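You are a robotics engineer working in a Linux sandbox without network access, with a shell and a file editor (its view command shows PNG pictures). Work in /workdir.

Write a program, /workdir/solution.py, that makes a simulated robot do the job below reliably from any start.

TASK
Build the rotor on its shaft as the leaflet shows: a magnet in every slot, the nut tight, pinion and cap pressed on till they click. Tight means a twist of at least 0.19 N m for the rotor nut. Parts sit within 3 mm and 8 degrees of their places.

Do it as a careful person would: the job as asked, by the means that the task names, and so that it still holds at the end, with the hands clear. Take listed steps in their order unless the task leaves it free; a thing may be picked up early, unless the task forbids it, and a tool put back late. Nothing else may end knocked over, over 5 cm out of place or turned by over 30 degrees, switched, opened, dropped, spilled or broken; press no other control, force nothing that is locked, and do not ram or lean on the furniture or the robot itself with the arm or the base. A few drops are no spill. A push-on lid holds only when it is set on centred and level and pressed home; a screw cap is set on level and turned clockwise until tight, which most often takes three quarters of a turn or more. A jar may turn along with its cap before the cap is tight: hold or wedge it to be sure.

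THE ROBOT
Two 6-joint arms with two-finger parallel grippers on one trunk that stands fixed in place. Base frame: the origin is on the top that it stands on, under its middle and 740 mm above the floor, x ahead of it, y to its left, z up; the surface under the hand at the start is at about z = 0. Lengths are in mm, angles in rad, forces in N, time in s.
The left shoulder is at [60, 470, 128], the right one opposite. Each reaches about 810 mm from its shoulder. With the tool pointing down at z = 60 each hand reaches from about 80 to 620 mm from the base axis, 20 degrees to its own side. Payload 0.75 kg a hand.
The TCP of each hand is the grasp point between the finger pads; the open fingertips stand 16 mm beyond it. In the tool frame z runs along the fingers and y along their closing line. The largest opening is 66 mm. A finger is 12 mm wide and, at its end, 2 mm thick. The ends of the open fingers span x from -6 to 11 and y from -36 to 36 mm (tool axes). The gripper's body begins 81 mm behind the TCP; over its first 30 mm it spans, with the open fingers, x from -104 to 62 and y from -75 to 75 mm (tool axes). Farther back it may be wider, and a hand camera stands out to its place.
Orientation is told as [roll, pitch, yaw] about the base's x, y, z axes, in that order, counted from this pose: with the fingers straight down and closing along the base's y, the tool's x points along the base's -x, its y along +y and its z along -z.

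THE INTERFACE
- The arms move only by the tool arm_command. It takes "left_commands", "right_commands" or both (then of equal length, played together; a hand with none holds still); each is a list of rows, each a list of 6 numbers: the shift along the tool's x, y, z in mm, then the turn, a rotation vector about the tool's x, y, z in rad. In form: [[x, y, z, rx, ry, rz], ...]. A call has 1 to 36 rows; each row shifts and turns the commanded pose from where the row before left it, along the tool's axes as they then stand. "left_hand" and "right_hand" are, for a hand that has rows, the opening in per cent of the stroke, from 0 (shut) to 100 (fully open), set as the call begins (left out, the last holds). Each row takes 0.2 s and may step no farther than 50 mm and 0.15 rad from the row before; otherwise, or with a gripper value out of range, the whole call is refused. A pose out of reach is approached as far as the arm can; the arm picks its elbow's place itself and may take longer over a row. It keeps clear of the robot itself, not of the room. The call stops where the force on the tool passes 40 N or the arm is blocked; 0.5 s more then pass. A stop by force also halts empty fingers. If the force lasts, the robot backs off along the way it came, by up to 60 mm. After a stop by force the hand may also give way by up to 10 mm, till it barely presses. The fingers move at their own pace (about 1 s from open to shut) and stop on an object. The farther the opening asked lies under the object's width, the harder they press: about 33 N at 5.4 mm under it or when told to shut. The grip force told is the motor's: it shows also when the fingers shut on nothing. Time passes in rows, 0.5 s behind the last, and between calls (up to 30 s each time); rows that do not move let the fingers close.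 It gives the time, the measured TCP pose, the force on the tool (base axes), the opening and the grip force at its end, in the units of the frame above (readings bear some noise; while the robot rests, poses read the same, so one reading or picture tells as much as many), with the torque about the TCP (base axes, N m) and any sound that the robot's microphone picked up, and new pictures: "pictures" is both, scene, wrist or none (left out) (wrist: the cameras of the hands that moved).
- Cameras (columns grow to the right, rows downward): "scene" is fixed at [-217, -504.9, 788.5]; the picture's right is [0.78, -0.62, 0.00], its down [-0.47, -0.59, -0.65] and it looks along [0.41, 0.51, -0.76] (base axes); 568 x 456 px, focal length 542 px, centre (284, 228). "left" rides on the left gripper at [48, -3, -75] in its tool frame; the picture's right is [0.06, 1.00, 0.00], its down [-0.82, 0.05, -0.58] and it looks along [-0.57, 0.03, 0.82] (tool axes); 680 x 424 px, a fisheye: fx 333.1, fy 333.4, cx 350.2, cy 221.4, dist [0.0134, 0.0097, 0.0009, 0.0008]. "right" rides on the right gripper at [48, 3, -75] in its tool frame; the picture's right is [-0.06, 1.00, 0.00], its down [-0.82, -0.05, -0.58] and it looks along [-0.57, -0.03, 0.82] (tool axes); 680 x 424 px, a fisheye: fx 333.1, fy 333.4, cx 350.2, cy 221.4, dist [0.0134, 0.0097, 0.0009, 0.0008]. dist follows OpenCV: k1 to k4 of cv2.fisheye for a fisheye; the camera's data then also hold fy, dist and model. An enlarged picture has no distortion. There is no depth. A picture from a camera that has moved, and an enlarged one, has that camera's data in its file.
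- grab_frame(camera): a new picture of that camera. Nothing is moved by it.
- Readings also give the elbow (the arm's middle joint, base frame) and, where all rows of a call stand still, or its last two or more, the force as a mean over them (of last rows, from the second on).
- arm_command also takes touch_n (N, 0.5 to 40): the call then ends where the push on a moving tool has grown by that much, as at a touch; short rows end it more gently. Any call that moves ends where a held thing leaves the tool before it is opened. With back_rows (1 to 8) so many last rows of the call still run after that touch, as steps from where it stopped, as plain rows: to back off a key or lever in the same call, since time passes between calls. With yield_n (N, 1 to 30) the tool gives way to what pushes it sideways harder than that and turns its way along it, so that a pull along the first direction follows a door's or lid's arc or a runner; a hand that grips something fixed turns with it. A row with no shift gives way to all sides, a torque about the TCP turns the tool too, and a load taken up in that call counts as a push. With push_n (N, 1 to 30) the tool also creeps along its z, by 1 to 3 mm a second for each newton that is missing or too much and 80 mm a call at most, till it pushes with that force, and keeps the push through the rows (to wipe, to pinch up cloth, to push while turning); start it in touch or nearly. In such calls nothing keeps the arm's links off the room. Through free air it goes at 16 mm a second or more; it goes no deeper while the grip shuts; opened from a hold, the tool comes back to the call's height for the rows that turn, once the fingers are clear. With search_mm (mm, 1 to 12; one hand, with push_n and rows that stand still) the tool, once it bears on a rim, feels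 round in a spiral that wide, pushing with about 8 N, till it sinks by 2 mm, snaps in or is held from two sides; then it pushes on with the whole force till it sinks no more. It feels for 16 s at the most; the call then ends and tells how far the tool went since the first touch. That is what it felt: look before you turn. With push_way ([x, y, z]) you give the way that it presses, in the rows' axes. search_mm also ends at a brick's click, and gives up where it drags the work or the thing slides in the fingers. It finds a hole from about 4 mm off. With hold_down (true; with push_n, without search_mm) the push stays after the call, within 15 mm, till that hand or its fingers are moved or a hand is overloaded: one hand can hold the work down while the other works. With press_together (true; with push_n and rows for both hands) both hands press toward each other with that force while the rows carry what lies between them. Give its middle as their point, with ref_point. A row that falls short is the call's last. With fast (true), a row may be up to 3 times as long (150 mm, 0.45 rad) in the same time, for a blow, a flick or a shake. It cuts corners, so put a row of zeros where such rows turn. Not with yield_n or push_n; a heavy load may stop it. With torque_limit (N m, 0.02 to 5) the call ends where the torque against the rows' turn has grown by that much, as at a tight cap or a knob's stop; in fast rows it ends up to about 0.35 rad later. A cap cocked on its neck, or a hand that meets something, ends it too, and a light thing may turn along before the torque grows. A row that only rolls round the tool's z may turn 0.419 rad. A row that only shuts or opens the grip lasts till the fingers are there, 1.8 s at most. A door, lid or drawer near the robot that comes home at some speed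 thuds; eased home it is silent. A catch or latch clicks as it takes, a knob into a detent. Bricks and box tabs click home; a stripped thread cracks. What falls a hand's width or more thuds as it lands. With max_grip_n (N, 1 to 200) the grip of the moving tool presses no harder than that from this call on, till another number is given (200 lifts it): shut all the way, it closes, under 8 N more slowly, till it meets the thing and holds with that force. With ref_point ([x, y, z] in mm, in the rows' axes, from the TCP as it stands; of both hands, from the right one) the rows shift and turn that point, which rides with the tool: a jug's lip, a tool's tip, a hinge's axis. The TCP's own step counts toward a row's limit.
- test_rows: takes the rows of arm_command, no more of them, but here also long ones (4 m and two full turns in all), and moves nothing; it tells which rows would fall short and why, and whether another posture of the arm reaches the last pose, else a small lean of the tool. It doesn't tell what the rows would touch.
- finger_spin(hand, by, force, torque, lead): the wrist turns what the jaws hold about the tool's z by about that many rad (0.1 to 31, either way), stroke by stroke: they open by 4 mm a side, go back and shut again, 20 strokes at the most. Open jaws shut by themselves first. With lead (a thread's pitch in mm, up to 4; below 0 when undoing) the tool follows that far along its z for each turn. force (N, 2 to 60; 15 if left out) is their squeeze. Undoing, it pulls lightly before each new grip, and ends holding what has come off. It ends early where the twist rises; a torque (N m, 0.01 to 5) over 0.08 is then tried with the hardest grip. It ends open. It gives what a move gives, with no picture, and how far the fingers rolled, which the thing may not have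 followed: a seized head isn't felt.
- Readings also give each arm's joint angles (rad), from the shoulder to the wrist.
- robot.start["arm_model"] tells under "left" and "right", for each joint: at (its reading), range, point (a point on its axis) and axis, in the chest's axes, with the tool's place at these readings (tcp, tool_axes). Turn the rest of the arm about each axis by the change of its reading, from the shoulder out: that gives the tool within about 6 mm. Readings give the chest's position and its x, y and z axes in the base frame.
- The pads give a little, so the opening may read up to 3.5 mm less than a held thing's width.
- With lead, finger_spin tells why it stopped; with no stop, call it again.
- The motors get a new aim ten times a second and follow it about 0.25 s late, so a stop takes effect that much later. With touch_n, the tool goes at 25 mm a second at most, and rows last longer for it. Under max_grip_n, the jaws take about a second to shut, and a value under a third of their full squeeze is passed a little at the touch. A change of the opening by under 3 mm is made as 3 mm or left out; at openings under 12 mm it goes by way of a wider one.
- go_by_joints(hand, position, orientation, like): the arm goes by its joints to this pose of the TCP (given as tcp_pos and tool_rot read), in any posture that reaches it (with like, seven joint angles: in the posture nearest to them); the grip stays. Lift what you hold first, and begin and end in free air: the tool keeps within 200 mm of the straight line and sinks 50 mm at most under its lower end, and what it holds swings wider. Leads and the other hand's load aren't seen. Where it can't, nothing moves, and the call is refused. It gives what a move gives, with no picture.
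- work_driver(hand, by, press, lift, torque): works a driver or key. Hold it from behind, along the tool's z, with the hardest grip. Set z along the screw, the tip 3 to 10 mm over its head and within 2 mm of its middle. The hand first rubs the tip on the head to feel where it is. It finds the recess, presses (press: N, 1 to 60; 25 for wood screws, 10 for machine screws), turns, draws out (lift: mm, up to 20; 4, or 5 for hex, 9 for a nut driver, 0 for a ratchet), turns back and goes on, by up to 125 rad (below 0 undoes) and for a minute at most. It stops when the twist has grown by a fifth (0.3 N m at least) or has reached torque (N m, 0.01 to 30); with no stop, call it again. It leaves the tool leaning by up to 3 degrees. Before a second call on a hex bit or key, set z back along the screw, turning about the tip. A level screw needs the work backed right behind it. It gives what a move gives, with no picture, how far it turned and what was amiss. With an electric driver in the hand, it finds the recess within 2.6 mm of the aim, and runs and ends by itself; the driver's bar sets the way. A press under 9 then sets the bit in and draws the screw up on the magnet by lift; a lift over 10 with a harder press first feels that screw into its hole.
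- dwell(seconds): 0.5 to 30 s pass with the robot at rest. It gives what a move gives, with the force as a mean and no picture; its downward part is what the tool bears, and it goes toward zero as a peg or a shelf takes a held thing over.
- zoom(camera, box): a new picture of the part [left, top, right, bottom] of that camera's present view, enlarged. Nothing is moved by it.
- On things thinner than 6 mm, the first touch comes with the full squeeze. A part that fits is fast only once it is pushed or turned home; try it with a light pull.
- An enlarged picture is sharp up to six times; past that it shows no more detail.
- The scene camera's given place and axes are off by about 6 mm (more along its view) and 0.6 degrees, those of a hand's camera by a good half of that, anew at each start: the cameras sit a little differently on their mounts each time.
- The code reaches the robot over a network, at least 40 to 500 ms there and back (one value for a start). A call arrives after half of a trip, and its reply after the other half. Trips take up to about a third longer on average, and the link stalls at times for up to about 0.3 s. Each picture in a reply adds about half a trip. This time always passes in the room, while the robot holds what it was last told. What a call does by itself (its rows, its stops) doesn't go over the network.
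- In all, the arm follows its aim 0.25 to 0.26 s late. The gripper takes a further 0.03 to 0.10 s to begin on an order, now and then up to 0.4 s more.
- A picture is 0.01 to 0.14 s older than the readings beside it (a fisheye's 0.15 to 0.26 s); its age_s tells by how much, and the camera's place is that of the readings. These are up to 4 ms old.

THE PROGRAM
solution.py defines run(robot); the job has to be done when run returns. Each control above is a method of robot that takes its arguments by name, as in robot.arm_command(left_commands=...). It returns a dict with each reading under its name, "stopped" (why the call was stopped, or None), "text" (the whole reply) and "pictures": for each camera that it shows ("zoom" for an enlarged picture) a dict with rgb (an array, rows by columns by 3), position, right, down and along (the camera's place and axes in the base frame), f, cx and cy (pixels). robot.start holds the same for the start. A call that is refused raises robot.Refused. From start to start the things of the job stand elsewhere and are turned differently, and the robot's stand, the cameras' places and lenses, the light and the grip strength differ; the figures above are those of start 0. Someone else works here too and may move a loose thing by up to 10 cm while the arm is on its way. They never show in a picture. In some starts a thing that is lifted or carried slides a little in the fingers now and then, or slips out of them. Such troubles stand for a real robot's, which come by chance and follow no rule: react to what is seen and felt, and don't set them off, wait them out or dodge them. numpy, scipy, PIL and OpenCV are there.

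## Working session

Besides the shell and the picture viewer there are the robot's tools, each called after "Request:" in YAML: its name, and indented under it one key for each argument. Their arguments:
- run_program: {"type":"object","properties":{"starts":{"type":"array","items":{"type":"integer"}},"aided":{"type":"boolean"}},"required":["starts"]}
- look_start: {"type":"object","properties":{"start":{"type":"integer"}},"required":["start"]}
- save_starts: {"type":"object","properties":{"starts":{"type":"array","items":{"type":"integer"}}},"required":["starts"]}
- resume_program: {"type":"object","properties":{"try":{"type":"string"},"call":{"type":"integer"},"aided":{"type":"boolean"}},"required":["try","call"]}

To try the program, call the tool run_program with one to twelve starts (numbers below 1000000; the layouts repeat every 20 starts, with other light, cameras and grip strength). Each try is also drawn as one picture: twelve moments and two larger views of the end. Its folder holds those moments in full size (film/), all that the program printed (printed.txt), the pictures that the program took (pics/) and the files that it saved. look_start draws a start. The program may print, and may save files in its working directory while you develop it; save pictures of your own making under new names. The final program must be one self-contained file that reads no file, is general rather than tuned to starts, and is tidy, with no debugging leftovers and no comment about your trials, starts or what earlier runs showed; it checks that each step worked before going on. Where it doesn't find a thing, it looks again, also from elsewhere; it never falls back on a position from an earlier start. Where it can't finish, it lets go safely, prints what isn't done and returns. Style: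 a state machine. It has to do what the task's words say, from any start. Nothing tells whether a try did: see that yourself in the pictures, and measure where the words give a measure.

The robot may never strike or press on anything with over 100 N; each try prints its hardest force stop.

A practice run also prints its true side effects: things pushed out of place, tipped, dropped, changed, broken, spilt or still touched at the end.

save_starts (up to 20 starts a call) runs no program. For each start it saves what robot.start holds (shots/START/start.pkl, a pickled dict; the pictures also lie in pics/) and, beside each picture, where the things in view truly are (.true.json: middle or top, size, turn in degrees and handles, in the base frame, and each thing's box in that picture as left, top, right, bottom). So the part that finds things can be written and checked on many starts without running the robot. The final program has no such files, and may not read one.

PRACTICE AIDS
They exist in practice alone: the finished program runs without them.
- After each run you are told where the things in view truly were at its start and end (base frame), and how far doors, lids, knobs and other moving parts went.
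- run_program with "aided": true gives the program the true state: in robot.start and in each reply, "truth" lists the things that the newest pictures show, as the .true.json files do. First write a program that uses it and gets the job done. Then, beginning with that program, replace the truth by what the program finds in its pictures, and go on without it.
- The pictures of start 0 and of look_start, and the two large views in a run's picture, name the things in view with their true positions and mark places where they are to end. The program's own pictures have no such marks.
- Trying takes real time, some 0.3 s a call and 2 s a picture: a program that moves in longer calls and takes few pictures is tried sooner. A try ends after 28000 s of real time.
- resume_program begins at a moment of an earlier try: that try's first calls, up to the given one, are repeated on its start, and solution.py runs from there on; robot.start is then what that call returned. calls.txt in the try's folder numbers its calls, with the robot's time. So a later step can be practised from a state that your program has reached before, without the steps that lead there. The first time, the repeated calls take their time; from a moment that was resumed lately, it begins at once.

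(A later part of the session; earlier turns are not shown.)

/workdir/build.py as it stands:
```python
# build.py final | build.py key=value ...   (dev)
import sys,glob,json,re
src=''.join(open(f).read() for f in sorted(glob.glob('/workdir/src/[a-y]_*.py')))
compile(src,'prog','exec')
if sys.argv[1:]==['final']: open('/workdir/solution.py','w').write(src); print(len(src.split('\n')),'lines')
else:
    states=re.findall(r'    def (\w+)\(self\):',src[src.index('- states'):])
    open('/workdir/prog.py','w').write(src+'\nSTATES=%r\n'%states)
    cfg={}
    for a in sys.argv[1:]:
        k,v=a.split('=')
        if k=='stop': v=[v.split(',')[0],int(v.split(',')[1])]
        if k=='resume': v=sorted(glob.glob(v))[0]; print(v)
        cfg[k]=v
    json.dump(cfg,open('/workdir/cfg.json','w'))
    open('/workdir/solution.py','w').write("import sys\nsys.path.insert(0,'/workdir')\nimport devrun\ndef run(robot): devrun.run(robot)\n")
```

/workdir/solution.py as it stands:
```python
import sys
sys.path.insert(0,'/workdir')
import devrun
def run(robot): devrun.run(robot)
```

```bash
cd /workdir && cat src/h_work.py src/i_job.py
```

```text
# ---------------------------------------------------------------- the parts and their order

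# grip: the part's pose in the upright hand; leans: how the hand may be pitched from that; turn: the angle between
# equally good grips; fits: the same for its seat; rest: the height at which it is laid out; stub: how far it reaches
# below its origin; weight: its load in N; push: the opening for pressing on it, and the height of the face pressed.
Part = namedtuple("Part", "shape width opening grip leans turn fits rest stub weight push")
FREE, KEYED = np.pi / 12, 2 * np.pi
PARTS = {
    "ring": Part(RING, 56, 66, upright(-3, 0, -1.5), [0, 0.25], FREE, KEYED, 0, 0, 2.0, (30, 8)),
    "core": Part(CORE, 56, 66, upright(-3, 0, -6), [0, 0.25], FREE, KEYED, 0, 0, 3.4, (26, 20)),
    "magnet": Part(MAGNET, 18, 28, upright(-2.5, 0, -13), [0, 0.25, -0.3], np.pi, np.pi, 6, 0, 0, (12.5, 20)),
    "nut": Part(NUT, 24, 40, upright(0, 0, -2.7), [0], np.pi / 3, FREE, 0, 0, 0, None),
    "pinion": Part(PINION, 20.6, 36, upright(-3, 0, -3, np.pi / 12), [0], np.pi / 6, FREE, 20, 12, 0, (13.5, 14)),
    "bearing": Part(BEARING, 30, 44, upright(-3, 0, -2.5), [-0.25], FREE, FREE, 0, 0, 0, (20, 9)),
    "cap": Part(CAP, 17, 32, upright(-3, 0, -6), [0], FREE, FREE, 0, 0, 0, (0, 15)),
}
CLICKING = ("pinion", "cap")

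# seat: the height at which the part ends; mouth: the height at which it begins to enter.
Step = namedtuple("Step", "kind seat mouth slot", defaults=[None])
PINION_TOP = SHAFT_TOP + JOURNAL_TOP
STEPS = [Step("ring", COLLAR, SHAFT_TOP),
         Step("core", 54, SHAFT_TOP), *(Step("magnet", 54, 74, slot) for slot in range(6)),
         Step("core", 74, SHAFT_TOP), *(Step("magnet", 74, 94, slot) for slot in range(6)),
         Step("ring", 94, SHAFT_TOP), Step("nut", STACK_TOP, SHAFT_TOP), Step("pinion", SHAFT_TOP, SHAFT_TOP),
         Step("bearing", SHAFT_TOP + GEAR_HEIGHT - 0.3, PINION_TOP), Step("cap", PINION_TOP - 9.2, PINION_TOP)]


# ---------------------------------------------------------------- what is known of the work

Spot = namedtuple("Spot", "kind side place score pocket", defaults=[None])
POCKETS = [upright(x, y, PARTS["magnet"].rest) for y in (33, -33) for x in range(-90, 91, 36)]
POLE = [(0, 0, 25, 999), (0, 0, 45, 60)]
LOOK_HEIGHT = 62.0
LINES = (170, 240, 130, 205)
LEANS = sorted(((a, b) for a in (0, -0.07, 0.07) for b in (0, -0.07, 0.07)), key=norm)
STEADY, SLID = [0.5, 0.2, 2.5, 0.003, 0.006, 0.05], [2.5, 0.3, 2.5, 0.02, 0.08, 0.06]


def turns(angle):
    return [upright(0, 0, 0, yaw) for yaw in np.arange(0, 2 * np.pi - 0.01, angle)]


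class Work:
    """Keeps track of the parts on the bench, in the hand and on the shaft, and measures them."""

    def __init__(self, robot):
        self.robot = robot
        self.arms = {side: Arm(robot, side) for side in ("right", "left")}
        self.arm = self.spot = self.held = self.core = self.tray = None
        self.spots, self.duds, self.mishaps, self.emptied, self.leaflet = [], [], [], set(), {}
        self.yaws = []

    @property
    def done(self):
        return len(self.yaws)

    @property
    def step(self):
        return STEPS[self.done]

    @property
    def part(self):
        return PARTS[self.step.kind]

    def top(self):
        """The height of the rotor as it stands."""
        return max([SHAFT_TOP] + [step.seat + PARTS[step.kind].shape.height for step in STEPS[:self.done]])

    def safe_height(self):
        """The height of the fingertips at which they and their load pass over everything."""
        return self.top() + 18 + (0 if self.held is None else self.part.stub - self.held[2, 3])

    def posts(self, but=None):
        """What stands in the way of the arm at work, as upright posts, but for what stands at a place."""
        arm = self.arm
        x, y = arm.fixture[:2, 3]
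        posts = [*POLE, (*arm.shoulder, 92, 999), (*arm.shoulder, 110, 25),
                 (x, y, 55, 9), (x, y, 28, STACK_TOP), (x, y, 14, self.top()), *self.leaflet.get(arm.side, [])]
        for spot in self.spots:
            shape = PARTS[spot.kind].shape
            if spot.side == arm.side and spot.score > 0.6 and (but is None or norm(spot.place[:2, 3] - but) > 25):
                posts.append((*spot.place[:2, 3], shape.radius, spot.place[2, 3] + shape.height))
        return np.array(posts, float)

    def rotor(self):
        """The fixture's shape with the parts on it. Only those that sit without play lend it their edges."""
        rotor = FIXTURE
        for step, yaw in zip(STEPS, self.yaws):
            shape = PARTS[step.kind].shape
            if step.slot is None:
                posts = [(radius, step.seat + foot, step.seat + top)
                         for radius, foot, top in [(shape.radius + 1, 0, shape.level), *shape.posts]]
                firm = step.kind in ("nut", "pinion")
                rotor = rotor.within(posts, [moved(upright(0, 0, step.seat, yaw), shape.edges)] * firm)
        return rotor

    def seat(self):
        """Where the part in work is to end, in the arm's frame."""
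        step = self.step
        if step.slot is None:
            return self.arm.fixture @ upright(0, 0, step.seat)
        return self.arm.fixture @ self.core @ upright(0, 0, 0, SLOT_ANGLES[step.slot]) @ upright(SLOT_RADIUS, 0, 0)

    def load(self):
        """The corners of a body that holds the part in the fingers, in the hand's axes."""
        shape = self.part.shape
        if self.step.kind == "magnet":
            return apply(self.held, [(x, y, z) for x in (-3.5, 3.5) for y in (-10, 10) for z in (-0.5, 21)])
        return drum(self.held, shape.radius + 1.5, -1 - self.part.stub, shape.height + 1)

    def gripping(self):
        return abs(self.arm.width - self.part.width) < 3.5

    # ------------------------------------------------------------ choosing poses

    def hand_over_seat(self, height, fit, held, aside=0.0):
        """The hand's pose that has the part's lowest point at this height over the mouth of its seat."""
        step = self.step
        hand = raised(self.seat() @ fit, step.mouth + self.part.stub + height - step.seat) @ inv(held)
        return frame(rot([0, 0, yaw_of(hand)]) @ [aside, 0, 0]) @ hand

    def best_fit(self, held):
        """The room that the best turn of the part on its seat leaves the arm, and that turn."""
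        arm, part, posts = self.arm, self.part, np.array(POLE, float)
        aside = 0 if self.step.kind == "magnet" else part.shape.radius + 8
        options = []
        for fit in turns(part.fits):
            poses = [self.hand_over_seat(16, fit, held, way) for way in (0, aside)]
            room = arm.comfort(poses, part.width, posts)
            if self.step.kind == "magnet":
                room -= 22 * (apply(inv(poses[0]), arm.fixture[:3, 3])[0] < 0)
            elif room > -np.inf:
                room -= abs(arm.posture(poses[0])[ROLL])
            options.append((room, fit))
        return max(options, key=lambda option: option[0])

    def best_grip(self, place, keyed):
        """The hand's pose for taking the part at a place that leaves the most room and has not failed before."""
        arm, part, posts = self.arm, self.part, self.posts(place[:2, 3])
        options = []
        for turn, lean in product(turns(part.turn), part.leans):
            hand = pitched(place @ turn @ inv(part.grip), lean)
            room = arm.comfort([hand, hovering(hand, place, part)], part.opening, posts) - 30 * abs(lean)
            room -= 15 * sum(norm((pose - hand)[:2, 3]) < 30 and norm(between(pose, hand)[3:]) < 0.2
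                             for pose in self.mishaps)
            if room > -np.inf:
                room = min(room, self.best_fit(inv(hand) @ place)[0] + 5) if keyed else room
                options.append((room - 2 * abs(arm.posture(hand)[ROLL] - arm.joints[ROLL]), hand))
        room, hand = max(options, key=lambda option: option[0], default=(-np.inf, None))
        if room == -np.inf:
            raise Trouble("the %s is out of reach" % self.step.kind)
        return hand

    def use(self, side):
        """Put one arm to work, with the other out of its way."""
        if self.arm not in (None, self.arms[side]):
            self.arm.park(self.safe_height(), self.posts())
        self.arm = self.arms[side]
        return self.arm

    def travel(self, goal, **options):
        self.arm.travel(goal, self.safe_height(), self.posts(), **options)

    # ------------------------------------------------------------ looking at the rotor

    def look(self, points=()):
        """A picture of these points. The part in the fingers is measured in it, then left out of it."""
        arm, part = self.arm, self.part
        if self.held is None:
            return arm.look(points)
        if not self.gripping():
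            raise Trouble("the %s is not in the fingers" % self.step.kind)
        picture = arm.look([*points, *apply(arm.hand(), self.load() * [1.3, 1.3, 1])], self.step.kind == "magnet")
        held = arm.measure(picture, part.shape, HELD, self.held, STEADY, 3, 0, FINE_SCALES, 0.72)
        for tilt in (0, 0.2, -0.2, 0.4, -0.4):
            if held is None:
                guess = frame((-3, 0, 4)) @ pitched(np.eye(4), tilt) @ frame((3, 0, -4)) @ self.held
                held = arm.measure(picture, part.shape, HELD, guess, SLID, 7, 0.15, SCALES, 0.7)
        if held is None:
            raise Trouble("the %s does not show in the fingers" % self.step.kind)
        self.held = held
        picture.cover(apply(inv(arm.mount), self.load()))
        return arm.unfingered(picture)

    def look_at_fixture(self, reach=4.0):
        """Measure the fixture. Gives the picture, or None if it does not show."""
        arm, wide = self.arm, reach > 10
        picture = self.look([*drum(arm.fixture, 60, 0, 0), *drum(arm.fixture, 16, STACK_TOP, self.top())])
        found = arm.measure(picture, self.rotor(), FIXED, np.eye(4), EXACT, reach, 0.1 * wide,
                            SCALES if wide else (1.0,), 0.5)
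        return None if found is None else picture

    def look_at_core(self):
        """Measure the top core with its empty slots. Gives the picture, or None if it does not show."""
        arm = self.arm
        picture = self.look(drum(arm.fixture @ self.core, 32, 20, 20))
        shape = Shape(28, 20, 0, [arc(28, 20), SLOTS[len(SLOTS) // 6 * self.step.slot:]], [keyed_bore(20)],
                      [(9, 0, SHAFT_TOP - self.core[2, 3])])
        core = arm.measure(picture, shape, FIXED, self.core, [0.2, 0.2, 0.1, 0.002, 0.002, 0.02], 4)
        if core is None:
            return None
        self.core = upright(*core[:2, 3], self.core[2, 3], yaw_of(core))
        return picture

    def look_at_seat(self):
        if not (self.look_at_core() if self.step.kind == "magnet" else self.look_at_fixture()):
            raise Trouble("the seat of the %s does not show" % self.step.kind)

    def look_at_fitted(self, proud):
        """The place on the fixture of the part in work, sought about so far above its seat, or None."""
        arm, step, part = self.arm, self.step, self.part
        if step.kind == "magnet":
            picture = self.look_at_core()
            seat = inv(arm.fixture) @ self.seat()
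            flush = picture and arm.measure(picture, SUNK_MAGNET, FIXED, seat, [0.3, 0.3, 0.2, 0.01, 0.01, 0.03],
                                            0.5, least=0.7)
            if flush is not None or picture is None:
                return flush
            return arm.measure(picture, LOOSE_MAGNET, FIXED, raised(seat, proud), [0.5, 0.5, 3, 0.04, 0.04, 0.03],
                               3.5, 0, SCALES, 0.8)
        guess = raised(self.seat(), proud)
        picture = arm.look(drum(guess, part.shape.radius + 8, 0, part.shape.height))
        shape = part.shape.within([(8.1, 0, SHAFT_TOP - guess[2, 3])] * (step.mouth == SHAFT_TOP))
        return arm.measure(picture, shape, FIXED, inv(arm.fixture) @ guess, [0.4, 0.4, 3.5, 0.05, 0.05, 0.1],
                           5, 0.1 if part.fits == KEYED else np.pi, SCALES, 0.7)

    # ------------------------------------------------------------ looking over the bench

    def lock_on(self, picture, lean):
        """Try to fit the fixture, with a guess at how far the hand leans from its readings."""
        arm = self.arm
        arm.offsets[[FOREARM, WRIST]] = lean
        found, _ = match(picture, FIXTURE, arm.sight(picture, FIXED, np.eye(4)), 30, 1, SCALES[::2])[0]
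        found = arm.camera(picture) @ found
        arm.fixture = upright(*found[:2, 3], 0, yaw_of(found))
        return arm.measure(picture, FIXTURE, FIXED, np.eye(4), EXACT, 15, 0.1, SCALES, 0.7) is not None

    def calibrate(self, bench):
        """Find the fixture, and learn the arm's offsets by looking at it from three sides."""
        arm = self.arm
        for spot, _ in bench.find("fixture", [(arm.shoulder, 130), ((0, 0), 80)], 0.25):
            toward = (spot - arm.shoulder) / norm(spot - arm.shoulder)
            arm.fixture = upright(*spot, 0, np.pi)
            self.travel(arm.facing(*(spot - 50 * toward), 160))
            pictures = [arm.look(drum(arm.fixture, 85, 0, 60))]
            if any(self.lock_on(pictures[0], lean) for lean in LEANS):
                break
        else:
            raise Trouble("the fixture is not to be found")
        for roll in (1.9, -1.9, 0):
            self.travel(arm.facing(*(arm.fixture[:2, 3] - 15 * toward), SHAFT_TOP + 25, roll))
            pictures.append(self.look_at_fixture(15))
        if None in pictures:
            raise Trouble("the fixture does not show from all sides")
        arm.fixture = arm.fixture @ min(turns(np.pi / 2), key=lambda turn: self.key_brightness(pictures, turn))

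    def key_brightness(self, pictures, turn):
        """How bright the pictures are where the black key would be if the fixture had this turn."""
        values = []
        for picture in pictures:
            pose = self.arm.sight(picture, FIXED, turn)
            pixels = picture.project(apply(pose, FIXTURE.shown(KEY, inv(pose)[:3, 3])[:, :3]))[None]
            if pixels.size:
                values += picture.sample(picture.smooth, pixels)[picture.sees(pixels)].max(1).tolist()
        return np.median(values) if values else np.inf

    def scan(self, x):
        """Pictures of the arm's side of the bench, taken along a line."""
        arm, pictures = self.arm, []
        for y, pitch in ((310, 0.25), (200, 0.25), (90, 0.25), (90, 0)):
            self.travel(pitched(upright(x, y * arm.sign, 224, -arm.sign * np.pi / 2), pitch), opening=66)
            pictures.append(arm.glance())
        return pictures

    def chart(self, pictures):
        """Note what the pictures of the arm at work show on the bench."""
        arm = self.arm
        bench = BenchMap(arm, pictures)
        skip = [(arm.shoulder, 120), ((0, 0), 60), (arm.fixture[:2, 3], 55), ((200, -600 * arm.sign), 540)]
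        self.spots = [spot for spot in self.spots if spot.side != arm.side]
< truncated lines 284-327 >
...   self.at_seat, self.proud, self.reason = False, 0.0, ""

    def run(self, state="prepare"):
        while state:
            try:
                state = getattr(self, state)()
            except (Trouble, self.robot.Refused) as trouble:
                self.reason = str(trouble)
                self.tries["trouble"] += 1
                worn_out = any(self.tries[what] > limit for what, limit in PATIENCE.items())
                state = {"give_up": "finish", "finish": None}.get(state, "give_up" if worn_out else "recover")
        if self.done < len(STEPS):
            print("Not done (%s): %s" % (self.reason, ", ".join(step.kind for step in STEPS[self.done:])))

    def count(self, what, complaint):
        """Count one more try of a kind. Gives the number of those before it."""
        self.tries[what] += 1
        if self.tries[what] > PATIENCE[what]:
            raise Trouble(complaint % self.step.kind)
        return self.tries[what] - 1

    def regrip_nut(self):
        """Let go of the nut, roll back and take it by its flats."""
        arm, part = self.arm, self.part
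        arm.anchor()
        arm.set_fingers(part.opening)
        arm.twist(arm.joints[ROLL] - ROLL_END + part.turn / 2)
        picture = arm.look(drum(arm.fixture, 32, STACK_TOP, SHAFT_TOP))
        arm.measure(picture, STACK, FIXED, np.eye(4), [0.3, 0.3, 0.1, 0.002, 0.002, 0.01], 4, 0, FINE_SCALES)
        nut = self.look_at_fitted(self.proud)
        if nut is None:
            raise Trouble("the nut does not show on the shaft")
        self.proud = nut[2, 3] - self.step.seat
        hand = arm.fixture @ upright(0, 0, nut[2, 3], yaw_of(nut)) @ inv(part.grip)
        hand = hand @ upright(0, 0, 0, part.turn * round(yaw_of(inv(hand) @ arm.hand()) / part.turn))
        if arm.hand()[2, 3] > hand[2, 3] + 6:
            arm.go(raised(hand, arm.hand()[2, 3] - hand[2, 3]), hand, step=8)
        arm.settle(arm.posture(hand), 0.7, 0.8)
        arm.set_fingers(0)
        if not self.gripping():
            raise Trouble("the fingers missed the nut")

    # ------------------------------------------------------------ states

    def prepare(self):
        """Get each arm to know its fingertips, the fixture and its side of the bench."""
        if self.arm is None:
            for arm in self.arms.values():
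                arm.go(arm.parking, opening=66)
        for side in self.arms:
            if side not in self.ready:
                arm = self.use(side)
                arm.forget()
                if not arm.find_fingertips():
                    arm.go(arm.parking @ frame((25 * self.tries["trouble"] % 110 + 25, 0, 0)))
                    raise Trouble("the fingertips do not show")
                pictures = self.scan(LINES[self.tries["trouble"] % len(LINES)])
                self.calibrate(BenchMap(arm, pictures))
                self.chart(pictures)
                self.ready.append(side)
        self.tries.clear()
        return "choose"

    def choose(self):
        """Choose the likeliest place of the next part."""
        if self.done == len(STEPS):
            return "finish"
        self.at_seat = False
        spot = max(self.spots, key=self.promise, default=None)
        if spot is None or self.promise(spot) < 0.15:
            return "survey"
        self.spot = spot
        self.spots = [other for other in self.spots if other is not spot]
        self.use(spot.side).clicks = 0
        if self.step.slot == 0:
            self.core = upright(0, 0, self.step.seat)
        return "find"

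    def survey(self):
        """Look over the bench again: by turns with each arm, and from other places each time."""
        before = self.count("survey", "no %s is to be found")
        if before == 3:
            self.emptied.clear()
        sides = sorted(self.arms, key=lambda side: self.spot is not None and side != self.spot.side)
        self.use(sides[before // 2 % 2])
        self.chart(self.scan(LINES[(before % 2 + before // 4 * 2) % len(LINES)]))
        return "choose"

    def find(self):
        """Look at the part from above, till the hand stands as it will take it."""
        arm, part, place = self.arm, self.part, self.spot.place
        self.duds.append(place[:2, 3])
        self.travel(hovering(self.best_grip(place, False), place, part), opening=part.opening)
        reach, turn = (9, 0.15) if self.step.kind == "magnet" else (18, np.pi)
        shape, least = (LOOSE_MAGNET, 0.75) if self.step.kind == "magnet" else (part.shape, 0.6)
        for _ in range(3):
            picture = arm.look(drum(place, part.shape.radius + reach, 0, part.shape.height))
            place = arm.measure(picture, shape, BENCH, place, [reach, reach, 0.4, 0.003, 0.003, 0.2],
                                reach, turn, FINE_SCALES, least)
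            if place is None:
                return "choose" if self.tries["survey"] else "survey"
            place = upright(*place[:2, 3], part.rest, yaw_of(place))
            hover = hovering(self.best_grip(place, part.fits == KEYED), place, part)
            step = between(arm.hand(), hover)
            if norm(step[:2]) < 10 and norm(step[3:]) < 0.35:
                break
            if norm(step[3:]) < 0.6:
                arm.go(hover)
            else:
                self.travel(hover)
            reach, turn = 6, 0.1
        self.place = place
        self.spots = [spot for spot in self.spots if norm(spot.place[:2, 3] - place[:2, 3]) > 20]
        return "pick"

    def pick(self):
        """Take the part and see how it lies in the fingers."""
        arm, part, place = self.arm, self.part, self.place
        hand = self.best_grip(place, part.fits == KEYED)
        arm.go(raised(hand, part.shape.height + part.grip[2, 3] + 8), hand, step=12)
        if arm.hand()[2, 3] > hand[2, 3] + 5:
            raise Trouble("the fingers met something beside the %s" % self.step.kind)
        arm.settle(arm.posture(hand), 0.7, 1.0)
        arm.set_fingers(0)
        if not self.gripping():
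            raise Trouble("the fingers missed the %s" % self.step.kind)
        self.held = inv(arm.hand()) @ place
        self.held[1, 3] = 0
        arm.weight = part.weight
        arm.go(raised(arm.hand(), 25), step=8)
        self.look()
        self.emptied.add(self.spot.pocket)
        return "carry"

    def carry(self):
        """Bring the part next to its seat and look at both."""
        self.fit = self.best_fit(self.held)[1]
        if self.step.kind == "magnet":
            self.travel(self.hand_over_seat(22, self.fit, self.held))
        else:
            self.travel(self.hand_over_seat(14, self.fit, self.held, self.part.shape.radius + 8))
        self.look_at_seat()
        return "enter"

    def enter(self):
        """Line the part up over its seat and dip it in."""
        arm, kind = self.arm, self.step.kind
        shift = frame((*SHIFTS[self.tries["miss"] % len(SHIFTS)], 0))
        goal = self.hand_over_seat(0, self.fit, self.held) @ shift
        for _ in range(3):
            hover = arm.dipped(arm.posture(goal), -21 if kind == "magnet" else -6)
            if norm(arm.hand(hover)[:3, 3] - arm.hand()[:3, 3]) > 4:
                arm.move(arm.chain.line(arm.joints, hover, 10))
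            arm.settle(hover, 0.35, 2.5)
            self.look_at_seat()
            goal = self.hand_over_seat(0, self.fit, self.held) @ shift
            gap = arm.hand()[2, 3] - goal[2, 3]
            self.miss = between(goal, arm.hand(arm.dipped(arm.joints, gap)))[:2]
            if np.abs(self.miss).max() < 0.6:
                break
        self.at_seat, self.proud = True, 0.0
        arm.move([arm.dipped(arm.joints, depth) for depth in (gap / 2, gap - 1, gap + 2, gap + 5, gap + 9)], free=False)
        self.sunk = goal[2, 3] - arm.hand()[2, 3]
        if self.sunk > (0.6 if kind == "bearing" else 3.5):
            return "lower"
        arm.move([arm.dipped(arm.joints, -gap - 2)], free=False)
        self.count("miss", "the %s does not enter")
        return "enter" if kind == "magnet" else "carry"

    def lower(self):
        """Slide the part down as far as the fingers can take it, and let go of it."""
        arm, step, part = self.arm, self.step, self.part
        if step.kind == "magnet":  # the magnet draws the core toward the middle of its play on the key
            self.core = upright(*self.core[:3, 3], yaw_of(self.core) / 2)
        seated = self.hand_over_seat(step.seat - step.mouth - part.stub, self.fit, self.held)
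        if part.fits == KEYED:
            for yaw in (0, 0.04, -0.04, 0.08, -0.08):
                goal = raised(seated, KEY_TOP - 7 - step.seat) @ upright(0, 0, 0, yaw)
                arm.go(goal, step=6, free=False)
                if arm.hand()[2, 3] < goal[2, 3] + 3:
                    break
                arm.go(raised(goal, 9), step=6, free=False)
            else:
                raise Trouble("the %s does not pass the key" % step.kind)
            if step.seat < KEY_TOP - 8:
                arm.go(seated @ upright(0, 0, 0, yaw), step=6, free=False)
        elif step.kind == "magnet":
            arm.go(raised(seated, step.mouth + 3.5 - seated[2, 3]), step=6, free=False)
        elif step.kind == "bearing":
            arm.press(arm.route([raised(seated, step.mouth - 4 - step.seat)], 2), 8)
        elif step.kind != "nut":
            arm.go(seated, step=4, free=False)
        if not self.gripping():
            raise Trouble("the %s has left the fingers" % step.kind)
        self.proud = (arm.hand() @ self.held)[2, 3] - step.seat
        self.short = self.proud
        self.held, arm.weight = None, 0.0
        if step.kind == "nut":
            return "screw"
        arm.set_fingers(part.opening)
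        self.proud *= step.kind != "magnet"
        return "inspect"

    def screw(self):
        """Turn the nut by one stroke, the last of its way slowly, till it resists."""
        arm = self.arm
        if self.count("stroke", "the %s does not get tight"):
            self.regrip_nut()
        stroke = arm.joints[ROLL] + ROLL_END
        quick = np.clip((self.proud - 0.8) * 2 * np.pi / PITCH, 0, stroke)
        if arm.twist(quick, torque_limit=0.3) and arm.twist(stroke - quick, 0.06, torque_limit=0.2):
            return "screw"
        return "tighten" if "torque grew" in arm.text and self.proud < 2.5 else "screw"

    def tighten(self):
        """Twist the seated nut in small steps, till it has borne the full torque."""
        arm, torques = self.arm, []
        while len(torques) < 14 and np.sum(np.greater(torques, TIGHT)) < 2 and arm.twist(0.015):
            torques.append(arm.torque)
        self.note = torques
        if np.sum(np.greater(torques, TIGHT - 0.06)) < 2 or not self.gripping():
            return "screw"
        arm.anchor()
        arm.set_fingers(self.part.opening)
        self.tries["tight"], self.proud = 1, 0.0
        return "inspect"

    def inspect(self):
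        """See how the part sits, and say what it still needs."""
        arm, step = self.arm, self.step
        view = upright(*self.seat()[:2, 3], step.seat + self.proud + self.part.shape.height + 15, yaw_of(arm.hand()))
        rise = max(view[2, 3] - arm.hand()[2, 3], 0)
        arm.go(raised(arm.hand(), rise), step=10)
        place = self.look_at_fitted(self.proud)
        for shift, proud in ((6, 0), (0, self.proud), (10, (step.mouth - step.seat) / 2), (3, step.mouth - step.seat)):
            if place is None:
                arm.go(raised(view, max(self.top() + 8 - view[2, 3], proud)) @ frame((shift, 0, 0)), step=10)
                place = self.look_at_fitted(proud)
        if place is None or place[2, 3] < step.seat - 3:
            self.at_seat = False
            raise Trouble("the %s is not on its seat" % step.kind)
        self.proud = place[2, 3] - step.seat
        self.check = between(inv(arm.fixture) @ self.seat(), place)
        if step.kind == "nut" and (self.proud > 1.5 or not self.tries["tight"]):
            self.tries["stroke"] += 1
            return "screw"
        unheard = step.kind in CLICKING and not arm.clicks and self.tries["press"] < len(FORCES)
        if unheard or self.proud > (2.0 if step.kind == "magnet" else 1.0):
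            return "press"
        self.yaws.append(yaw_of(place))
        self.tries.clear()
        self.duds.clear()
        return "choose"

    def press(self):
        """Press on the part with the fingertips, harder each time."""
        arm = self.arm
        force = FORCES[min(self.count("press", "the %s does not go home"), len(FORCES) - 1)]
        opening, height = self.part.push
        home = upright(*self.seat()[:2, 3], self.step.seat + height, yaw_of(arm.hand())) @ frame((3.3, 0, 0))
        over = raised(home, max(self.proud, 0) + 4)
        clear = raised(home, max(self.top() + 6 - home[2, 3], self.proud + self.part.shape.height - height + 8))
        arm.go(clear, step=10, opening=opening)
        arm.settle(arm.posture(clear), 0.6, 2)
        arm.go(over, step=6)
        arm.settle(arm.posture(over), 0.6, 2)
        path = arm.route([home], 2)
        arm.move(path[:2], free=False)
        arm.press(path[1:], force)
        self.proud = 0.0
        return "inspect"

    def recover(self):
        """Take the load off the arm, get clear, and go on from where the part now is."""
        arm = self.arm
        if arm is None:
            return "prepare"
        arm.anchor()
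        if len(self.ready) < len(self.arms):
            return "prepare"
        if self.done == len(STEPS):
            return "finish"
        self.mishaps.append(arm.hand())
        if self.held is not None and self.gripping():
            arm.go(raised(arm.hand(), max(self.safe_height() - arm.hand()[2, 3], 5)), step=8, free=False)
            self.at_seat = False
            return "carry" if self.tries["trouble"] % 3 else "put_back"
        self.held, arm.weight = None, 0.0
        if arm.width < self.part.opening - 3:
            arm.set_fingers(self.part.opening)
        return "inspect" if self.at_seat else "survey"

    def put_back(self):
        """Set the part in the fingers down where it came from."""
        arm = self.arm
        hand = self.place @ inv(self.held)
        self.travel(raised(hand, 20))
        arm.settle(arm.posture(raised(hand, 20)), 0.5)
        arm.go(hand, step=4, free=False)
        self.held, arm.weight = None, 0.0
        arm.set_fingers(self.part.opening)
        self.emptied.discard(self.spot.pocket)
        self.spots.append(self.spot._replace(place=self.place))
        return "choose"

    def give_up(self):
        """Let go of what is in the fingers."""
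        self.arm.anchor()
        if self.held is not None and self.gripping():
            self.put_back()
        self.arm.set_fingers(self.part.opening)
        return "finish"

    def finish(self):
        """Get the hand clear."""
        self.arm.park(self.safe_height(), self.posts())
        self.arm.set_fingers(66)


def run(robot):
    Job(robot).run()
```

```bash
cd /workdir && python3 build.py && cat cfg.json && sed -n 278,310p src/h_work.py && sed -n 1,22p src/i_job.py
```

```text
{}    def chart(self, pictures):
        """Note what the pictures of the arm at work show on the bench."""
        arm = self.arm
        bench = BenchMap(arm, pictures)
        skip = [(arm.shoulder, 120), ((0, 0), 60), (arm.fixture[:2, 3], 55), ((200, -600 * arm.sign), 540)]
        self.spots = [spot for spot in self.spots if spot.side != arm.side]
        for kind in ("ring", "core", "nut", "pinion", "bearing", "cap"):
            for place, score in bench.find("block" if kind == "pinion" else kind, skip):
                self.spots.append(Spot(kind, arm.side, upright(*place, PARTS[kind].rest), score))
        tray = bench.tray()
        if tray is not None and tray[1, 3] * arm.sign > 0:
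            if self.tray is not None and tray[:3, 0] @ self.tray[:3, 0] < 0:
                tray = tray @ upright(0, 0, 0, np.pi)
            self.tray = tray
            self.spots += [Spot("magnet", arm.side, tray @ pocket, 1.0, number)
                           for number, pocket in enumerate(POCKETS) if number not in self.emptied]
        pale = bench.largest("pale", 25)
        self.leaflet[arm.side] = [(x, y, 8, 135) for x, y in np.unique(np.round(pale / 16) * 16, axis=0)]

    def promise(self, spot):
        """How likely a spot is to hold the part in work. Each vain look at it counts against it."""
        vain = sum(norm(dud - spot.place[:2, 3]) < 15 for dud in self.duds)
        own_side = spot.place[1, 3] * self.arms[spot.side].sign > 0
        return (spot.kind == self.step.kind) * (spot.score + 0.2 * own_side) * 0.4 ** vain


def hovering(hand, place, part):
    """The pose above a grip from which the hand looks at the part."""
    return raised(hand, LOOK_HEIGHT + max(place[2, 3] - part.rest, 0) - hand[2, 3])


# ---------------------------------------------------------------- the job

SHIFTS = [(0, 0), (0, 0), (0, 0), (0.8, 0), (-0.8, 0), (0, 0.8), (0, -0.8), (1.5, 0), (-1.5, 0)]
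FORCES = (12, 18, 25, 34, 34)
KEY_TOP = 101.0
PITCH, ROLL_END, TIGHT = 1.5, 2.9, 0.36
# How often each of these may come up in one step.
PATIENCE = {"trouble": 12, "survey": 8, "miss": 2 * len(SHIFTS), "press": len(FORCES) + 2, "stroke": 20}


class Job(Work):
    """The state machine. Each state is a method that gives the name of the next."""

    def __init__(self, robot):
        super().__init__(robot)
        self.ready = []
        self.tries = Counter()
        self.fit = self.place = None
        self.at_seat, self.proud, self.reason = False, 0.0, ""
```

Request:
run_program:
  starts: [56,57,53,41,45,50]

```text
start 56: the program ran to its end; ended at 1473 s after 684 calls; force stops 0; side effects: none; picture: runs/036_start56/film.png
truly, at the start (base frame, mm): brass end ring middle [85.0, 108.0, 4.0], turned 163.0 degrees; brass end ring middle [48.0, 324.0, 4.0], turned -175.0 degrees; slotted rotor core middle [212.0, 179.0, 10.0], turned 176.0 degrees; slotted rotor core middle [179.0, 289.0, 10.0], turned -178.0 degrees; rotor magnet middle [80.0, -89.0, 16.0], turned -86.0 degrees; rotor magnet middle [83.0, -125.0, 16.0], turned -86.0 degrees; rotor magnet middle [85.0, -161.0, 16.0], turned -86.0 degrees; rotor magnet middle [88.0, -197.0, 16.0], turned -86.0 degrees; rotor magnet middle [90.0, -232.0, 16.0], turned -86.0 degrees; rotor magnet middle [92.0, -268.0, 16.0], turned -86.0 degrees; rotor magnet middle [146.0, -84.0, 16.0], turned -86.0 degrees; rotor magnet middle [149.0, -120.0, 16.0], turned -86.0 degrees; rotor magnet middle [151.0, -156.0, 16.0], turned -86.0 degrees; rotor magnet middle [153.0, -192.0, 16.0], turned -86.0 degrees; rotor magnet middle [156.0, -228.0, 16.0], turned -86.0 degrees; rotor magnet middle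 [158.0, -264.0, 16.0], turned -86.0 degrees
truly, at the end (base frame, mm): brass end ring middle [200.0, 40.0, 98.0], turned 178.0 degrees; brass end ring middle [200.0, 40.0, 50.0], turned 178.0 degrees; slotted rotor core middle [200.0, 40.0, 64.0], turned 179.0 degrees; slotted rotor core middle [200.0, 40.0, 84.0], turned 178.0 degrees; pinion bearing middle [200.0, 39.0, 148.0], turned -55.0 degrees; rotor nut middle [200.0, 40.0, 107.0], turned 155.0 degrees; sun pinion middle [200.0, 40.0, 124.0], turned -180.0 degrees; retaining cap middle [230.0, -206.0, 8.0], turned -102.0 degrees; magnet comb middle [120.0, -176.0, 6.0], turned -86.0 degrees; pinion block middle [245.0, -76.0, 10.0], turned -85.0 degrees; leaflet middle [464.0, 52.0, 133.0], turned -105.0 degrees
Not done (no bearing is to be found): bearing, cap

start 57: the program ran to its end; ended at 1222 s after 584 calls; force stops 0; side effects: none; picture: runs/036_start57/film.png
truly, at the start (base frame, mm): brass end ring middle [55.0, 182.0, 4.0], turned -155.0 degrees; brass end ring middle [54.0, 292.0, 4.0], turned 140.0 degrees; slotted rotor core middle [84.0, 75.0, 10.0], turned -160.0 degrees; slotted rotor core middle [162.0, 301.0, 10.0], turned -139.0 degrees; rotor magnet middle [2.0, -100.0, 16.0], turned -80.0 degrees; rotor magnet middle [8.0, -136.0, 16.0], turned -80.0 degrees; rotor magnet middle [15.0, -171.0, 16.0], turned -80.0 degrees; rotor magnet middle [21.0, -207.0, 16.0], turned -80.0 degrees; rotor magnet middle [28.0, -242.0, 16.0], turned -80.0 degrees; rotor magnet middle [34.0, -277.0, 16.0], turned -80.0 degrees; rotor magnet middle [67.0, -89.0, 16.0], turned -80.0 degrees; rotor magnet middle [73.0, -124.0, 16.0], turned -80.0 degrees; rotor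 magnet middle [80.0, -159.0, 16.0], turned -80.0 degrees; rotor magnet middle [86.0, -195.0, 16.0], turned -80.0 degrees; rotor magnet middle [93.0, -230.0, 16.0], turned -80.0 degrees; rotor magnet middle [99.0, -266.0, 16.0], turned -80.0 degrees
truly, at the end (base frame, mm): brass end ring middle [200.0, 40.0, 50.0], turned -180.0 degrees; brass end ring middle [200.0, 40.0, 98.0], turned 178.0 degrees; slotted rotor core middle [200.0, 40.0, 84.0], turned 180.0 degrees; slotted rotor core middle [200.0, 40.0, 64.0], turned 179.0 degrees; rotor magnet middle [218.0, 50.0, 64.0], turned 28.0 degrees; rotor magnet middle [218.0, 30.0, 64.0], turned -32.0 degrees; rotor magnet middle [199.0, 19.0, 64.0], turned -92.0 degrees; rotor magnet middle [181.0, 30.0, 64.0], turned -151.0 degrees; rotor magnet middle [181.0, 50.0, 84.0], turned -30.0 degrees; rotor magnet middle [199.0, 61.0, 84.0], turned -90.0 degrees; rotor magnet middle [218.0, 50.0, 84.0], turned 31.0 degrees; rotor magnet middle [218.0, 30.0, 84.0], turned -31.0 degrees; rotor magnet middle [199.0, 19.0, 84.0], turned -91.0 degrees; rotor magnet middle [182.0, 30.0, 84.0], turned -151.0 degrees; pinion bearing middle [200.0, 40.0, 133.0], turned -68.0 degrees; rotor nut middle [200.0, 40.0, 107.0], turned 64.0 degrees

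start 53: the program ran to its end; ended at 927 s after 502 calls; force stops 0; side effects: none; picture: runs/036_start53/film.png
truly, at the start (base frame, mm): brass end ring middle [99.0, 15.0, 4.0], turned -171.0 degrees; slotted rotor core middle [199.0, 91.0, 10.0], turned 134.0 degrees; slotted rotor core middle [198.0, 213.0, 10.0], turned -169.0 degrees; rotor magnet middle [2.0, -152.0, 16.0], turned -66.0 degrees; rotor magnet middle [17.0, -185.0, 16.0], turned -66.0 degrees; rotor magnet middle [32.0, -218.0, 16.0], turned -66.0 degrees; rotor magnet middle [47.0, -250.0, 16.0], turned -66.0 degrees; rotor magnet middle [62.0, -283.0, 16.0], turned -66.0 degrees; rotor magnet middle [77.0, -316.0, 16.0], turned -66.0 degrees; rotor magnet middle [63.0, -125.0, 16.0], turned -66.0 degrees; rotor magnet middle [77.0, -157.0, 16.0], turned -66.0 degrees; rotor magnet middle [92.0, -190.0, 16.0], turned -66.0 degrees; rotor magnet middle [107.0, -223.0, 16.0], turned -66.0 degrees; rotor magnet middle [122.0, -256.0, 16.0], turned -66.0 degrees; rotor magnet middle [137.0, -289.0, 16.0], turned -66.0 degrees; pinion bearing middle [300.0, 196.0, 5.0], turned -67.0 degrees
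truly, at the end (base frame, mm): brass end ring middle [200.0, -60.0, 98.0], turned 178.0 degrees; brass end ring middle [200.0, -60.0, 50.0], turned 179.0 degrees; slotted rotor core middle [200.0, -60.0, 64.0], turned 177.0 degrees; slotted rotor core middle [200.0, -60.0, 84.0], turned 177.0 degrees; pinion bearing middle [300.0, 196.0, 5.0], turned -67.0 degrees; rotor nut middle [200.0, -60.0, 112.0], turned -46.0 degrees; sun pinion middle [247.0, -168.0, 30.0], turned -112.0 degrees; retaining cap middle [285.0, -255.0, 8.0], turned -57.0 degrees; rotor shaft middle [200.0, -60.0, 63.0], turned 179.0 degrees; pinion block middle [247.0, -168.0, 10.0], turned -112.0 degrees; leaflet middle [438.0, -66.0, 133.0], turned -98.0 degrees; magnet comb middle [70.0, -220.0, 6.0], turned -66.0 degrees
Not done (there is no way to a pose): nut, pinion, bearing, cap

start 41: the program ran to its end; ended at 424 s after 196 calls; force stops 0; side effects: none; picture: runs/036_start41/film.png
truly, at the start (base frame, mm): brass end ring middle [40.0, 95.0, 4.0], turned -160.0 degrees; brass end ring middle [41.0, 322.0, 4.0], turned 154.0 degrees; slotted rotor core middle [153.0, 143.0, 10.0], turned -172.0 degrees; slotted rotor core middle [251.0, 319.0, 10.0], turned -179.0 degrees; rotor magnet middle [63.0, -90.0, 16.0], turned -81.0 degrees; rotor magnet middle [68.0, -126.0, 16.0], turned -81.0 degrees; rotor magnet middle [73.0, -161.0, 16.0], turned -81.0 degrees; rotor magnet middle [79.0, -197.0, 16.0], turned -81.0 degrees; rotor magnet middle [84.0, -233.0, 16.0], turned -81.0 degrees; rotor magnet middle [89.0, -268.0, 16.0], turned -81.0 degrees; rotor magnet middle [128.0, -80.0, 16.0], turned -81.0 degrees; rotor magnet middle [133.0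, -116.0, 16.0], turned -81.0 degrees; rotor magnet middle [138.0, -152.0, 16.0], turned -81.0 degrees; rotor magnet middle [144.0, -187.0, 16.0], turned -81.0 degrees; rotor magnet middle [149.0, -223.0, 16.0], turned -81.0 degrees; rotor magnet middle [154.0, -259.0, 16.0], turned -81.0 degrees
truly, at the end (base frame, mm): brass end ring middle [114.0, 50.0, 4.0], turned -148.0 degrees; brass end ring middle [38.0, 322.0, 4.0], turned 154.0 degrees; slotted rotor core middle [153.0, 143.0, 10.0], turned -172.0 degrees; slotted rotor core middle [251.0, 319.0, 10.0], turned -179.0 degrees; rotor magnet middle [63.0, -90.0, 16.0], turned -81.0 degrees; rotor magnet middle [68.0, -126.0, 16.0], turned -81.0 degrees; rotor magnet middle [73.0, -161.0, 16.0], turned -81.0 degrees; rotor magnet middle [79.0, -197.0, 16.0], turned -81.0 degrees; rotor magnet middle [84.0, -233.0, 16.0], turned -81.0 degrees; rotor magnet middle [89.0, -268.0, 16.0], turned -81.0 degrees; rotor magnet middle [128.0, -80.0, 16.0], turned -81.0 degrees; rotor magnet middle [133.0, -116.0, 16.0], turned -81.0 degrees; rotor magnet middle [138.0, -152.0, 16.0], turned -81.0 degrees; rotor magnet middle [144.0, -187.0, 16.0], turned -81.0 degrees; rotor magnet middle [149.0, -223.0, 16.0], turned -81.0 degrees; rotor magnet middle [154.0, -259.0, 16.0], turned -81.0 degrees
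Not done (the seat of the ring does not show): ring, core, magnet, magnet, magnet, magnet, magnet, magnet, core, magnet, magnet, magnet, magnet, magnet, magnet, ring, nut, pinion, bearing, cap

start 45: the program ran to its end; ended at 1163 s after 581 calls; force stops 2, the hardest at 40 N; side effects: none; picture: runs/036_start45/film.png
truly, at the start (base frame, mm): brass end ring middle [59.0, 198.0, 4.0], turned -136.0 degrees; brass end ring middle [75.0, 321.0, 4.0], turned 138.0 degrees; slotted rotor core middle [69.0, 96.0, 10.0], turned 167.0 degrees; slotted rotor core middle [186.0, 289.0, 10.0], turned -136.0 degrees; rotor magnet middle [93.0, -107.0, 16.0], turned -84.0 degrees; rotor magnet middle [97.0, -143.0, 16.0], turned -84.0 degrees; rotor magnet middle [101.0, -178.0, 16.0], turned -84.0 degrees; rotor magnet middle [105.0, -214.0, 16.0], turned -84.0 degrees; rotor magnet middle [109.0, -250.0, 16.0], turned -84.0 degrees; rotor magnet middle [112.0, -286.0, 16.0], turned -84.0 degrees; rotor magnet middle [158.0, -100.0, 16.0], turned -84.0 degrees; rotor magnet middle [162.0, -135.0, 16.0], turned -84.0 degrees; rotor magnet middle [166.0, -171.0, 16.0], turned -84.0 degrees; rotor magnet middle [170.0, -207.0, 16.0], turned -84.0 degrees; rotor magnet middle [174.0, -243.0, 16.0], turned -84.0 degrees; rotor magnet middle [178.0, -279.0, 16.0], turned -84.0 degrees
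truly, at the end (base frame, mm): brass end ring middle [200.0, 40.0, 50.0], turned 179.0 degrees; brass end ring middle [200.0, 40.0, 98.0], turned 178.0 degrees; slotted rotor core middle [200.0, 40.0, 64.0], turned 179.0 degrees; slotted rotor core middle [200.0, 40.0, 84.0], turned 178.0 degrees; rotor magnet middle [182.0, 50.0, 64.0], turned -29.0 degrees; rotor magnet middle [201.0, 61.0, 64.0], turned 88.0 degrees; rotor magnet middle [219.0, 50.0, 64.0], turned 29.0 degrees; rotor magnet middle [218.0, 30.0, 64.0], turned -31.0 degrees; rotor magnet middle [200.0, 19.0, 64.0], turned -91.0 degrees; rotor magnet middle [182.0, 30.0, 64.0], turned -151.0 degrees; rotor magnet middle [182.0, 50.0, 84.0], turned -32.0 degrees; rotor magnet middle [201.0, 61.0, 84.0], turned 88.0 degrees; rotor magnet middle [219.0, 50.0, 84.0], turned 28.0 degrees; rotor magnet middle [218.0, 29.0, 84.0], turned -32.0 degrees; rotor magnet middle [200.0, 19.0, 84.0], turned -92.0 degrees; rotor magnet middle [182.0, 30.0, 84.0], turned -152.0 degrees

start 50: the program ran to its end; ended at 1274 s after 661 calls; force stops 0; side effects: none; picture: runs/036_start50/film.png
truly, at the start (base frame, mm): brass end ring middle [30.0, 148.0, 4.0], turned -164.0 degrees; brass end ring middle [69.0, 320.0, 4.0], turned 118.0 degrees; slotted rotor core middle [191.0, 166.0, 10.0], turned 133.0 degrees; slotted rotor core middle [192.0, 299.0, 10.0], turned -158.0 degrees; rotor magnet middle [35.0, -100.0, 16.0], turned -86.0 degrees; rotor magnet middle [37.0, -136.0, 16.0], turned -86.0 degrees; rotor magnet middle [40.0, -171.0, 16.0], turned -86.0 degrees; rotor magnet middle [42.0, -207.0, 16.0], turned -86.0 degrees; rotor magnet middle [44.0, -243.0, 16.0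], turned -86.0 degrees; rotor magnet middle [47.0, -279.0, 16.0], turned -86.0 degrees; rotor magnet middle [101.0, -95.0, 16.0], turned -86.0 degrees; rotor magnet middle [103.0, -131.0, 16.0], turned -86.0 degrees; rotor magnet middle [105.0, -167.0, 16.0], turned -86.0 degrees; rotor magnet middle [108.0, -203.0, 16.0], turned -86.0 degrees; rotor magnet middle [110.0, -239.0, 16.0], turned -86.0 degrees; rotor magnet middle [113.0, -275.0, 16.0], turned -86.0 degrees
truly, at the end (base frame, mm): brass end ring middle [200.0, 40.0, 50.0], turned 180.0 degrees; brass end ring middle [200.0, 40.0, 98.0], turned 177.0 degrees; slotted rotor core middle [200.0, 40.0, 64.0], turned 179.0 degrees; slotted rotor core middle [200.0, 40.0, 84.0], turned 177.0 degrees; pinion bearing middle [307.0, 230.0, 5.0], turned -124.0 degrees; rotor nut middle [200.0, 40.0, 107.0], turned 112.0 degrees; sun pinion middle [200.0, 40.0, 124.0], turned -105.0 degrees; retaining cap middle [325.0, -127.0, 8.0], turned -52.0 degrees; magnet comb middle [74.0, -187.0, 6.0], turned -86.0 degrees; leaflet middle [482.0, 115.0, 133.0], turned -95.0 degrees
Not done (no bearing is to be found): bearing, cap
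```

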